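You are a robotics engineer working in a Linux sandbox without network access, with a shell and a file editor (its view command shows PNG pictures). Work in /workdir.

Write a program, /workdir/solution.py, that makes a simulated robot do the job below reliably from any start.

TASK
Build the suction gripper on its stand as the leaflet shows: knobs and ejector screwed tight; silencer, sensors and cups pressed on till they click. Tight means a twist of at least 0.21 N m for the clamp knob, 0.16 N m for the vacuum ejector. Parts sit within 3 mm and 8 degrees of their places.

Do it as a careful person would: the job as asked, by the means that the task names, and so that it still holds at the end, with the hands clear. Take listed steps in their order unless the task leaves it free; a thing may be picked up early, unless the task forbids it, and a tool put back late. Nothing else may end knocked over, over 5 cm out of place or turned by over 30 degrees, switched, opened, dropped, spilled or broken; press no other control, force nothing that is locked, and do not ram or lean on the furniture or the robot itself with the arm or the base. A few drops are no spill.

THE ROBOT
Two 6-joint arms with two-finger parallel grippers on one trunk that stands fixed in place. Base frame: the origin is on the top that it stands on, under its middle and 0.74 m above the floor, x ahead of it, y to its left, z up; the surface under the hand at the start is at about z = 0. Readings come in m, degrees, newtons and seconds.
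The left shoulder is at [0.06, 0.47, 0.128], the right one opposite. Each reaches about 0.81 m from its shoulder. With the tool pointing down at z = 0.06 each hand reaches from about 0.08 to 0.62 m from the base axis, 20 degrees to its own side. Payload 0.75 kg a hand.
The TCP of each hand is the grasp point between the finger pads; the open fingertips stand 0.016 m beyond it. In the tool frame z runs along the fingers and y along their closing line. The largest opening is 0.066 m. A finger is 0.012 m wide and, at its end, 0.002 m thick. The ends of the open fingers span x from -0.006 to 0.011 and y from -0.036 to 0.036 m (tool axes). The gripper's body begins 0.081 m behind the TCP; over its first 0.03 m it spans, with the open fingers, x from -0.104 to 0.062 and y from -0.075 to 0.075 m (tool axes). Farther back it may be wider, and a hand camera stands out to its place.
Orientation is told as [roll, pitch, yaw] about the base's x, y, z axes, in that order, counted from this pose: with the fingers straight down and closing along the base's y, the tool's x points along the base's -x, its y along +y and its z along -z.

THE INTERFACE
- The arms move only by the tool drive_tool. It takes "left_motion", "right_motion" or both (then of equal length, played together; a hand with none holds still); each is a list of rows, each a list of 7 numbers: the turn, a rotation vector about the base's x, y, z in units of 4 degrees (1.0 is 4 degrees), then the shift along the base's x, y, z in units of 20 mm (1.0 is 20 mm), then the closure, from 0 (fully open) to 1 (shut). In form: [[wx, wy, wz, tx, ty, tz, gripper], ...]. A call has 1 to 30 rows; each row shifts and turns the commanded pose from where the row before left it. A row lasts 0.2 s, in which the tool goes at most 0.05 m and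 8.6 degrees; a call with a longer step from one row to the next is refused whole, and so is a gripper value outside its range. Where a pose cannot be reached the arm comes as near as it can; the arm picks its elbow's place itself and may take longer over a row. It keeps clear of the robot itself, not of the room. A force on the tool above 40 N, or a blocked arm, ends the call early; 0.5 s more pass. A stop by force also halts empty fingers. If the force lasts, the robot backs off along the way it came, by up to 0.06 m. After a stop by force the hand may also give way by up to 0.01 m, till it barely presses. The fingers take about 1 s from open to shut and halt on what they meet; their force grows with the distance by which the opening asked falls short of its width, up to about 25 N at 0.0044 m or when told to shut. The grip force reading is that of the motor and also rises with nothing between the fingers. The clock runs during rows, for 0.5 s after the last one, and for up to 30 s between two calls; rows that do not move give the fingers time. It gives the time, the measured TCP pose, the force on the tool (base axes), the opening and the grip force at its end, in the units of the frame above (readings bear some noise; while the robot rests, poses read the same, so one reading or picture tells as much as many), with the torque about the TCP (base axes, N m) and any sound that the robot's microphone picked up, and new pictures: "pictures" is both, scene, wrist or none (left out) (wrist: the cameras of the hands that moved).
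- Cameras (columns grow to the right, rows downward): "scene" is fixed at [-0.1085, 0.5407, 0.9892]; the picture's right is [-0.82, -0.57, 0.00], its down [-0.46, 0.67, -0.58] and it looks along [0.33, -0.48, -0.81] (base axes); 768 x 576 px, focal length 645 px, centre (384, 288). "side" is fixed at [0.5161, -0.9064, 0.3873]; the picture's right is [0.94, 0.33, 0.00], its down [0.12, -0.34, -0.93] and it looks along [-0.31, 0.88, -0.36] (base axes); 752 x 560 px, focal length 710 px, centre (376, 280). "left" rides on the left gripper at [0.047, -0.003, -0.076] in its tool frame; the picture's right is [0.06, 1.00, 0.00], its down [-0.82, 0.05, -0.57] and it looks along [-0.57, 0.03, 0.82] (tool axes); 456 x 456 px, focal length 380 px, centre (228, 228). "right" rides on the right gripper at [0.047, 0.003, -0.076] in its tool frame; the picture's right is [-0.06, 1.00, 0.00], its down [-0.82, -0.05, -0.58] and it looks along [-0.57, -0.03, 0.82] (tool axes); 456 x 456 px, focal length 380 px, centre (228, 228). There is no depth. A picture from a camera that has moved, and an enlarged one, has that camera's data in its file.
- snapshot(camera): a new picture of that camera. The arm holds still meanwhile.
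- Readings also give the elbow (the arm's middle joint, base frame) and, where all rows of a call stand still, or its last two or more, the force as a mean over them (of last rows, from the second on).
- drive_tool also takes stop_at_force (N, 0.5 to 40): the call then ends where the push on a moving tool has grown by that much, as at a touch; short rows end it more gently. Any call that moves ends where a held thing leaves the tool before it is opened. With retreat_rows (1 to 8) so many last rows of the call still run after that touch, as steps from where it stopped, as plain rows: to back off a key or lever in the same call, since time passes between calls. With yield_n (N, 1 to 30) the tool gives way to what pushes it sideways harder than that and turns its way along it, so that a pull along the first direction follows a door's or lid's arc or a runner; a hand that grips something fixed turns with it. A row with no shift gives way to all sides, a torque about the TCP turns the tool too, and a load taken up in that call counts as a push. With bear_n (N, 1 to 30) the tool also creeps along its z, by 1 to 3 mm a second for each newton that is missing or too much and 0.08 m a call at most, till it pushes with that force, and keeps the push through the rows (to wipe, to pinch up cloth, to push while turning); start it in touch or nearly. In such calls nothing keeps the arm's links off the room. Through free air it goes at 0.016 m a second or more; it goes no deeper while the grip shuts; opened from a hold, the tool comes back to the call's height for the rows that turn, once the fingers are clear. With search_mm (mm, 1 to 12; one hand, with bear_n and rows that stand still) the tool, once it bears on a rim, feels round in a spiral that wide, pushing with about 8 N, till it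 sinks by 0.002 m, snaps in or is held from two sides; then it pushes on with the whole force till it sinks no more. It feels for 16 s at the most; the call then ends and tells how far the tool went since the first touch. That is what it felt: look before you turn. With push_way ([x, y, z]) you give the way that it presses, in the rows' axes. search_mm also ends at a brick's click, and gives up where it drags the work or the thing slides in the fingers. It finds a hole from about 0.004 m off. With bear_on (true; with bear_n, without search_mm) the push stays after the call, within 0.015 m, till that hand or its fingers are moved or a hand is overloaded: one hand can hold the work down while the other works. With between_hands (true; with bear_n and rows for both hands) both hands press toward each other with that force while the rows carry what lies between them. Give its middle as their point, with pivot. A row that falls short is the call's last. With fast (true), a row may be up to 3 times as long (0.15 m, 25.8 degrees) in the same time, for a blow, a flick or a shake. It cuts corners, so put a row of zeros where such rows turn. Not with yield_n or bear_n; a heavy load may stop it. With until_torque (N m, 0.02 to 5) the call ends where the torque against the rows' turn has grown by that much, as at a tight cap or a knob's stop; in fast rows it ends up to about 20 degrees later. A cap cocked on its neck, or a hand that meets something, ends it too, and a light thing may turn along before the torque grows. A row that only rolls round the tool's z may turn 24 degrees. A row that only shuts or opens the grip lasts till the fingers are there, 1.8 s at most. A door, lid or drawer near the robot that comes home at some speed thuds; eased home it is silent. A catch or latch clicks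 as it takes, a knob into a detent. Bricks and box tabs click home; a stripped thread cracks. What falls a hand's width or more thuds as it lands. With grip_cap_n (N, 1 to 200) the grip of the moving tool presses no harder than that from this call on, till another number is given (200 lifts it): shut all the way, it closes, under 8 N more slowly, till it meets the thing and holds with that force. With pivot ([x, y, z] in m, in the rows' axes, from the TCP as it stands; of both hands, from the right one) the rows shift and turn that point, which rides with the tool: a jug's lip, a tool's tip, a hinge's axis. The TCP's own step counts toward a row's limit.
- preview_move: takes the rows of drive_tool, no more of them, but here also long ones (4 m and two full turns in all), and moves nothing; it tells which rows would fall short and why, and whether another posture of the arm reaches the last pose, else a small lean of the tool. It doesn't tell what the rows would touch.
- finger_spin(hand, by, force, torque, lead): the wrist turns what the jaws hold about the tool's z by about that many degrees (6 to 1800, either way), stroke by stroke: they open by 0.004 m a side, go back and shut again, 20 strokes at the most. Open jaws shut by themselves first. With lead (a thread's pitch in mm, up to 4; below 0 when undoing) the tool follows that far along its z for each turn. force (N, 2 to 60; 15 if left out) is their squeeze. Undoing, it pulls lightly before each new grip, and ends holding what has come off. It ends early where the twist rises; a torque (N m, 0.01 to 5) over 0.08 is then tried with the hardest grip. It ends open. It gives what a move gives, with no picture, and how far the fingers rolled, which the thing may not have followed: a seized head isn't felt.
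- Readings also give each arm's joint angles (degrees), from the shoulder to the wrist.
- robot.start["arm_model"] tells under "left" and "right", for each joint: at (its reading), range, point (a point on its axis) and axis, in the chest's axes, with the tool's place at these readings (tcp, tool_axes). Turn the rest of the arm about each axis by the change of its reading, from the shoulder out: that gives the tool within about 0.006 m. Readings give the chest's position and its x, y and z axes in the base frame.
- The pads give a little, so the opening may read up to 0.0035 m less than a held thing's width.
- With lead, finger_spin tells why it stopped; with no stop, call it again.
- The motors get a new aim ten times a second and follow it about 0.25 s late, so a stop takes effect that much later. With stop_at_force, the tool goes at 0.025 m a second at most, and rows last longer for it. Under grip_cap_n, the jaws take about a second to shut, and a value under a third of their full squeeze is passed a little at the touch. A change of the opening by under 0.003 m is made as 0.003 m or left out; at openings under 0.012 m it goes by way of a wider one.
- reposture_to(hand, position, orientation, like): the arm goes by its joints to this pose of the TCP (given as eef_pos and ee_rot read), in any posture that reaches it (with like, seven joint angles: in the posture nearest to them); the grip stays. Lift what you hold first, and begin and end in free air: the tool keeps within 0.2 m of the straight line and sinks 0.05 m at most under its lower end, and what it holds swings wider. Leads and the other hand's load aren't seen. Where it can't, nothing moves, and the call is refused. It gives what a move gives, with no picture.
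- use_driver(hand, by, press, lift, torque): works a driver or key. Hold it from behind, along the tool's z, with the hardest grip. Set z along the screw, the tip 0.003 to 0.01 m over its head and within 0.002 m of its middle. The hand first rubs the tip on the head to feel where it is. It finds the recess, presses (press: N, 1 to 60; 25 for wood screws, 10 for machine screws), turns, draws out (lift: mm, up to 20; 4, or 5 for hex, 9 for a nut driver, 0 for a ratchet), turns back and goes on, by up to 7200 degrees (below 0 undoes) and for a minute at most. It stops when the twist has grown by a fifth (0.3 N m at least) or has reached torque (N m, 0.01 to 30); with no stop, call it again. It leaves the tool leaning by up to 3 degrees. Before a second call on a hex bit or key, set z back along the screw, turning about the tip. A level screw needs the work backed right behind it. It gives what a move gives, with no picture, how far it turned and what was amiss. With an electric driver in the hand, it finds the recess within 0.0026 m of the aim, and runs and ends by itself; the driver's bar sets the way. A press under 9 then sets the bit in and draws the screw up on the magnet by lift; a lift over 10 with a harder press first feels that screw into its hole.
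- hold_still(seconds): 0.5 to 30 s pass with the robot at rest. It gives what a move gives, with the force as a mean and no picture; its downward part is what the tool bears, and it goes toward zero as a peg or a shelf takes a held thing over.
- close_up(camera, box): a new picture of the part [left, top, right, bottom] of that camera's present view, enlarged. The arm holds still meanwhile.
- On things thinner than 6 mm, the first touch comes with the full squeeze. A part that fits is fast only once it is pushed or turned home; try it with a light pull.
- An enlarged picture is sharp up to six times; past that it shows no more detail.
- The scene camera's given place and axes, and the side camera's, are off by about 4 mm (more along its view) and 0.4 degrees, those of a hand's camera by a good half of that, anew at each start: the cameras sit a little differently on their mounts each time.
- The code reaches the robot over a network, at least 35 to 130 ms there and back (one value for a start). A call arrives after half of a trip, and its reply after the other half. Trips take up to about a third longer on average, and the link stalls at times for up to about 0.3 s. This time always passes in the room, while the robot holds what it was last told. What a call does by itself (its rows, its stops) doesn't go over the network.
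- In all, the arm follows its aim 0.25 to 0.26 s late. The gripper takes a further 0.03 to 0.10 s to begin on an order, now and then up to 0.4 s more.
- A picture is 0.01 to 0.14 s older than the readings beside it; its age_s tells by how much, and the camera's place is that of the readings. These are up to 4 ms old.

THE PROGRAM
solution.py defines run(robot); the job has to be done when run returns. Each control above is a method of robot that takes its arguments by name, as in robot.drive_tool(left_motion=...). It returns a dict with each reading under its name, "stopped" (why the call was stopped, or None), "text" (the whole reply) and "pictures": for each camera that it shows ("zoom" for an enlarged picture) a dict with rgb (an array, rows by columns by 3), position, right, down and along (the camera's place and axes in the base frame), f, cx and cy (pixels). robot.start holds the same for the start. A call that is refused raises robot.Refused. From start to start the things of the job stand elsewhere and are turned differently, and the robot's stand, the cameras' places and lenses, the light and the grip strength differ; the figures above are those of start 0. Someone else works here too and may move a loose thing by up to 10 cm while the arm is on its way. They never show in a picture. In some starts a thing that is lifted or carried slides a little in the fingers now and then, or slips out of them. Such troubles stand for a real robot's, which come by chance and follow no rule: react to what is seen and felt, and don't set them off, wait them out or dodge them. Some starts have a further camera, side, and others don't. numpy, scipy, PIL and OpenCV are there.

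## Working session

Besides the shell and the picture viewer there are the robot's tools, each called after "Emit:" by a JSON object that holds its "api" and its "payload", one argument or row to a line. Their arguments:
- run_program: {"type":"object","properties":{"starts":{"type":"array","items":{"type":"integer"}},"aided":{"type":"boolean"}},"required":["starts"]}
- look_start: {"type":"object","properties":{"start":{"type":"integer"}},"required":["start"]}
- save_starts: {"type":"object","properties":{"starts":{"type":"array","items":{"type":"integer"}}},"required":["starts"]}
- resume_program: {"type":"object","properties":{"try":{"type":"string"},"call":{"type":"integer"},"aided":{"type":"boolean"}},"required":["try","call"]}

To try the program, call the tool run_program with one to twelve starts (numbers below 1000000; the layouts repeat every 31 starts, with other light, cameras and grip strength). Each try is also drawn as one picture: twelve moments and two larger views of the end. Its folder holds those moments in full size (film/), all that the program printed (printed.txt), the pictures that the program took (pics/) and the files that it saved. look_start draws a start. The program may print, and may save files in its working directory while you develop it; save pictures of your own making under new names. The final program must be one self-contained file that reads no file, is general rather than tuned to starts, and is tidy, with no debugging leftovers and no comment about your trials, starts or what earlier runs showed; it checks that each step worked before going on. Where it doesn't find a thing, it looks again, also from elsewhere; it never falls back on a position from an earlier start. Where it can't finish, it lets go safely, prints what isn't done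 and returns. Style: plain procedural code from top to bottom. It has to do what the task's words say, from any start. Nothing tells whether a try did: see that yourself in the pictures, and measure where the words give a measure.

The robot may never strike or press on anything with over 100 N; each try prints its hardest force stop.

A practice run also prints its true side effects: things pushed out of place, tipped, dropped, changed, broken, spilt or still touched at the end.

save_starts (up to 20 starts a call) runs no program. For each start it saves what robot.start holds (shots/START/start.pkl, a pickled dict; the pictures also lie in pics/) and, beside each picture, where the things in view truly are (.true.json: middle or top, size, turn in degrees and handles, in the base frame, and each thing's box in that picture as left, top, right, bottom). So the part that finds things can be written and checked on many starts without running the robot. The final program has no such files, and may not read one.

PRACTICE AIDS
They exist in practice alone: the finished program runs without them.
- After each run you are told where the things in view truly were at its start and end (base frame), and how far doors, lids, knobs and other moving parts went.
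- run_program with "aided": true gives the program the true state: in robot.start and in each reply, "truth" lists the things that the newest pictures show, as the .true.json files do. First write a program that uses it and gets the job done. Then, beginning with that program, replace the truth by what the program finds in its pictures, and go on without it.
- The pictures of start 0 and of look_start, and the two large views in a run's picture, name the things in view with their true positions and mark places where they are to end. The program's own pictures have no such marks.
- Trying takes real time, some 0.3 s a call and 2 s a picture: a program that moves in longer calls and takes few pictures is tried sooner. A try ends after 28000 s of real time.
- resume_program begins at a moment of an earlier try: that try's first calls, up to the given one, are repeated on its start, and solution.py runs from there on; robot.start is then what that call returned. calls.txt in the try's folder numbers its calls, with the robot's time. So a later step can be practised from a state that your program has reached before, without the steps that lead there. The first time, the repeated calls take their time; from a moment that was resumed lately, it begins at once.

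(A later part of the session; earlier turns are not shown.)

View /workdir/tmp/a.png

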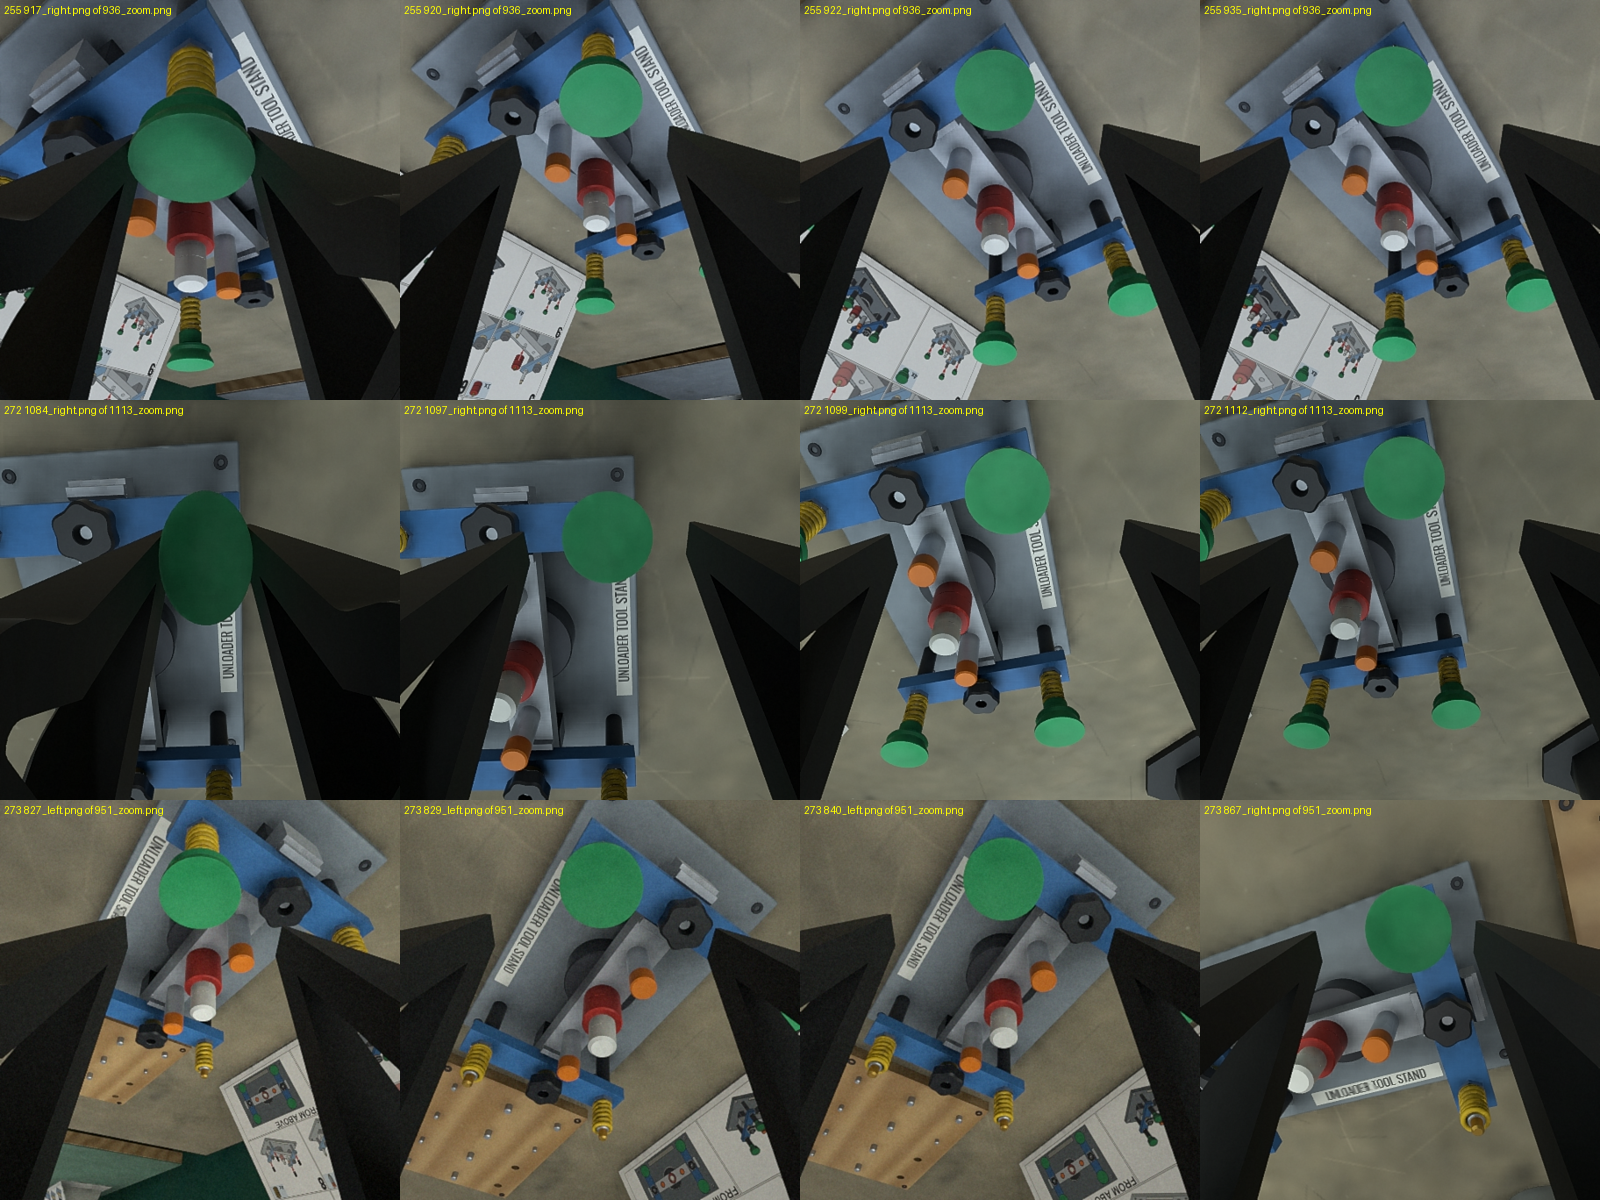

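View /workdir/tmp/b.png

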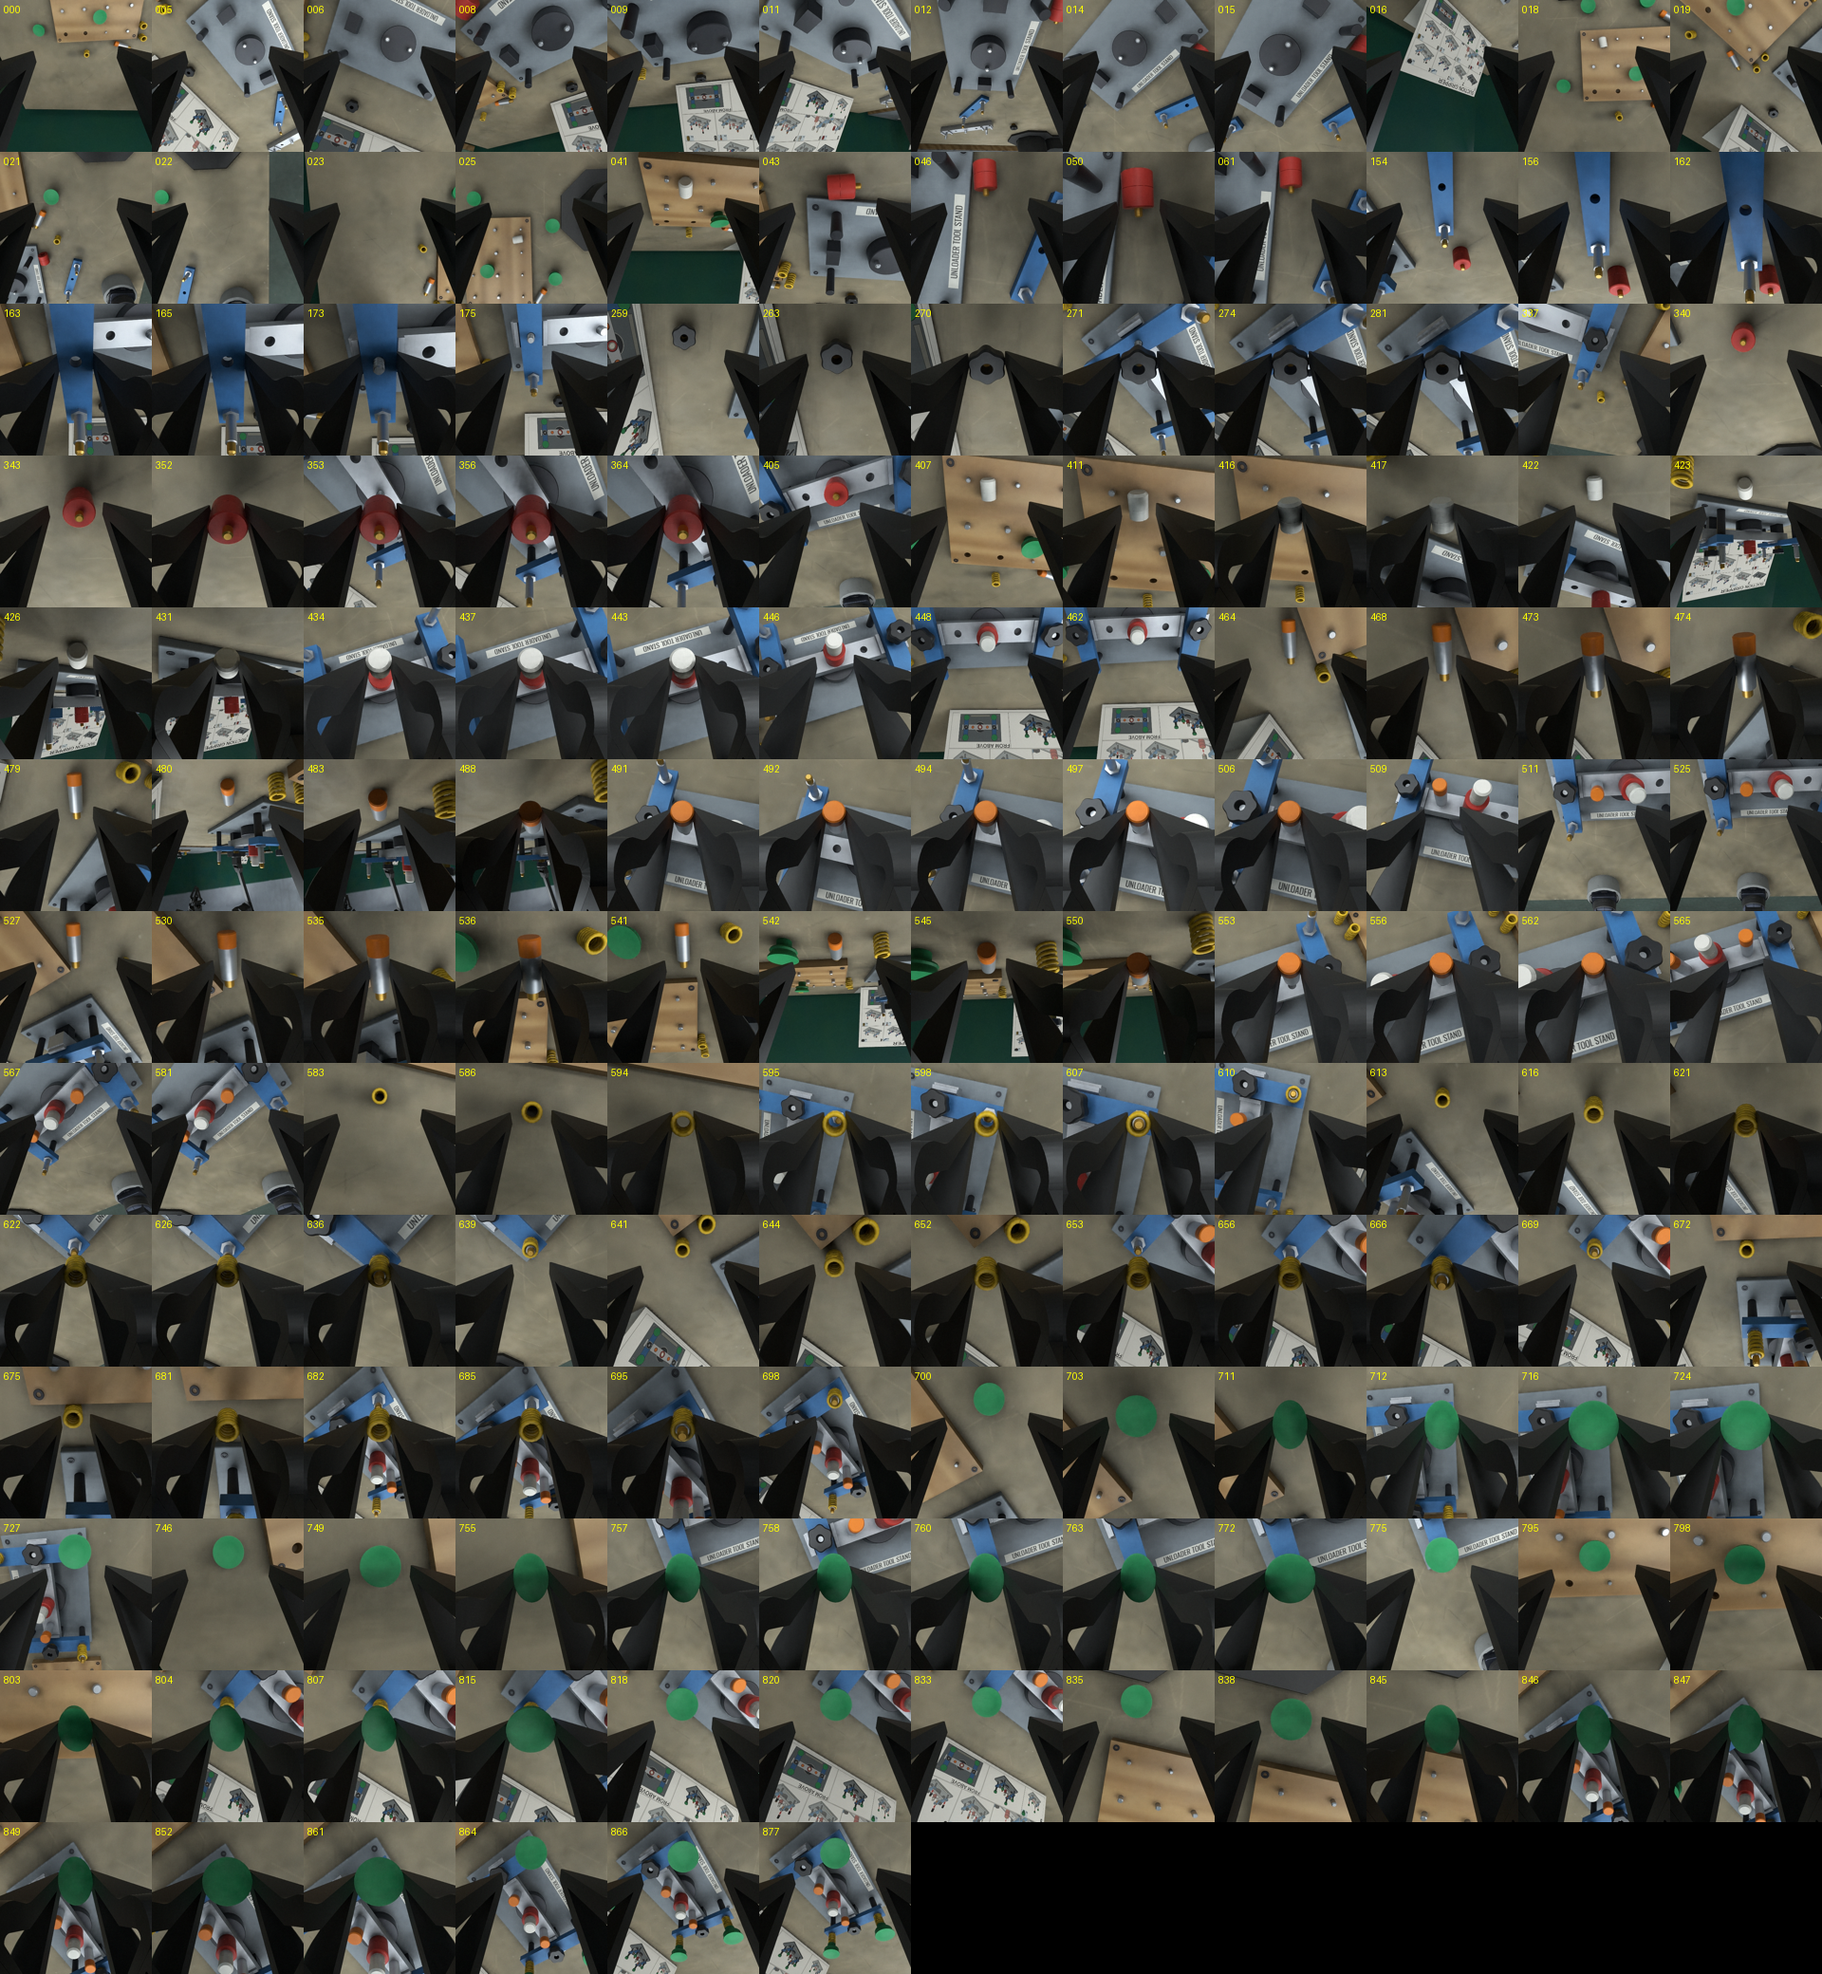

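```bash
cd /workdir && cmp solution.py runs/036_start278/solution.py && echo "solution.py = the file last run"; grep -n -i -E "note\(|checkpoint|todo|debug|truth|pickle|open\(|imwrite|trial|earlier run|layout" solution.py; grep -n "^import\|^from\|print(" solution.py; head -22 solution.py
```

```text
solution.py = the file last run
7:import cv2
8:import numpy as np
9:from scipy.spatial.transform import Rotation
698:        print("Trouble:", trouble)
2626:                print("Trouble: the %s did not stay on its seat" % kind)
2634:            print("Trouble:", trouble)
2667:        print("The hands could not be taken clear.")
2669:    print("Not done, or not confirmed: %s." % ", ".join(missing) if missing else "The gripper is built.")
"""Builds the suction gripper on its stand, step by step as the leaflet shows.

Both arms are first calibrated by looking at the stand with their hand cameras. The parts are found by their colours
and measured by fitting their shapes to the edges in the pictures. Each part is then picked up (and set down and taken
again, if it lies the wrong way for its seat), put on, screwed tight or pressed till it clicks, and checked by eye.
"""
import cv2
import numpy as np
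from scipy.spatial.transform import Rotation

DEG = np.pi / 180
MM = 0.001
EZ = np.array([0.0, 0.0, 1.0])
SIDES = ("left", "right")
PAIR = (1, -1)

S = {}    # all that the program knows about the robot and the room


# ---------------------------------------------------------------- poses (4 x 4 matrices, metres)

def unit(v):
```

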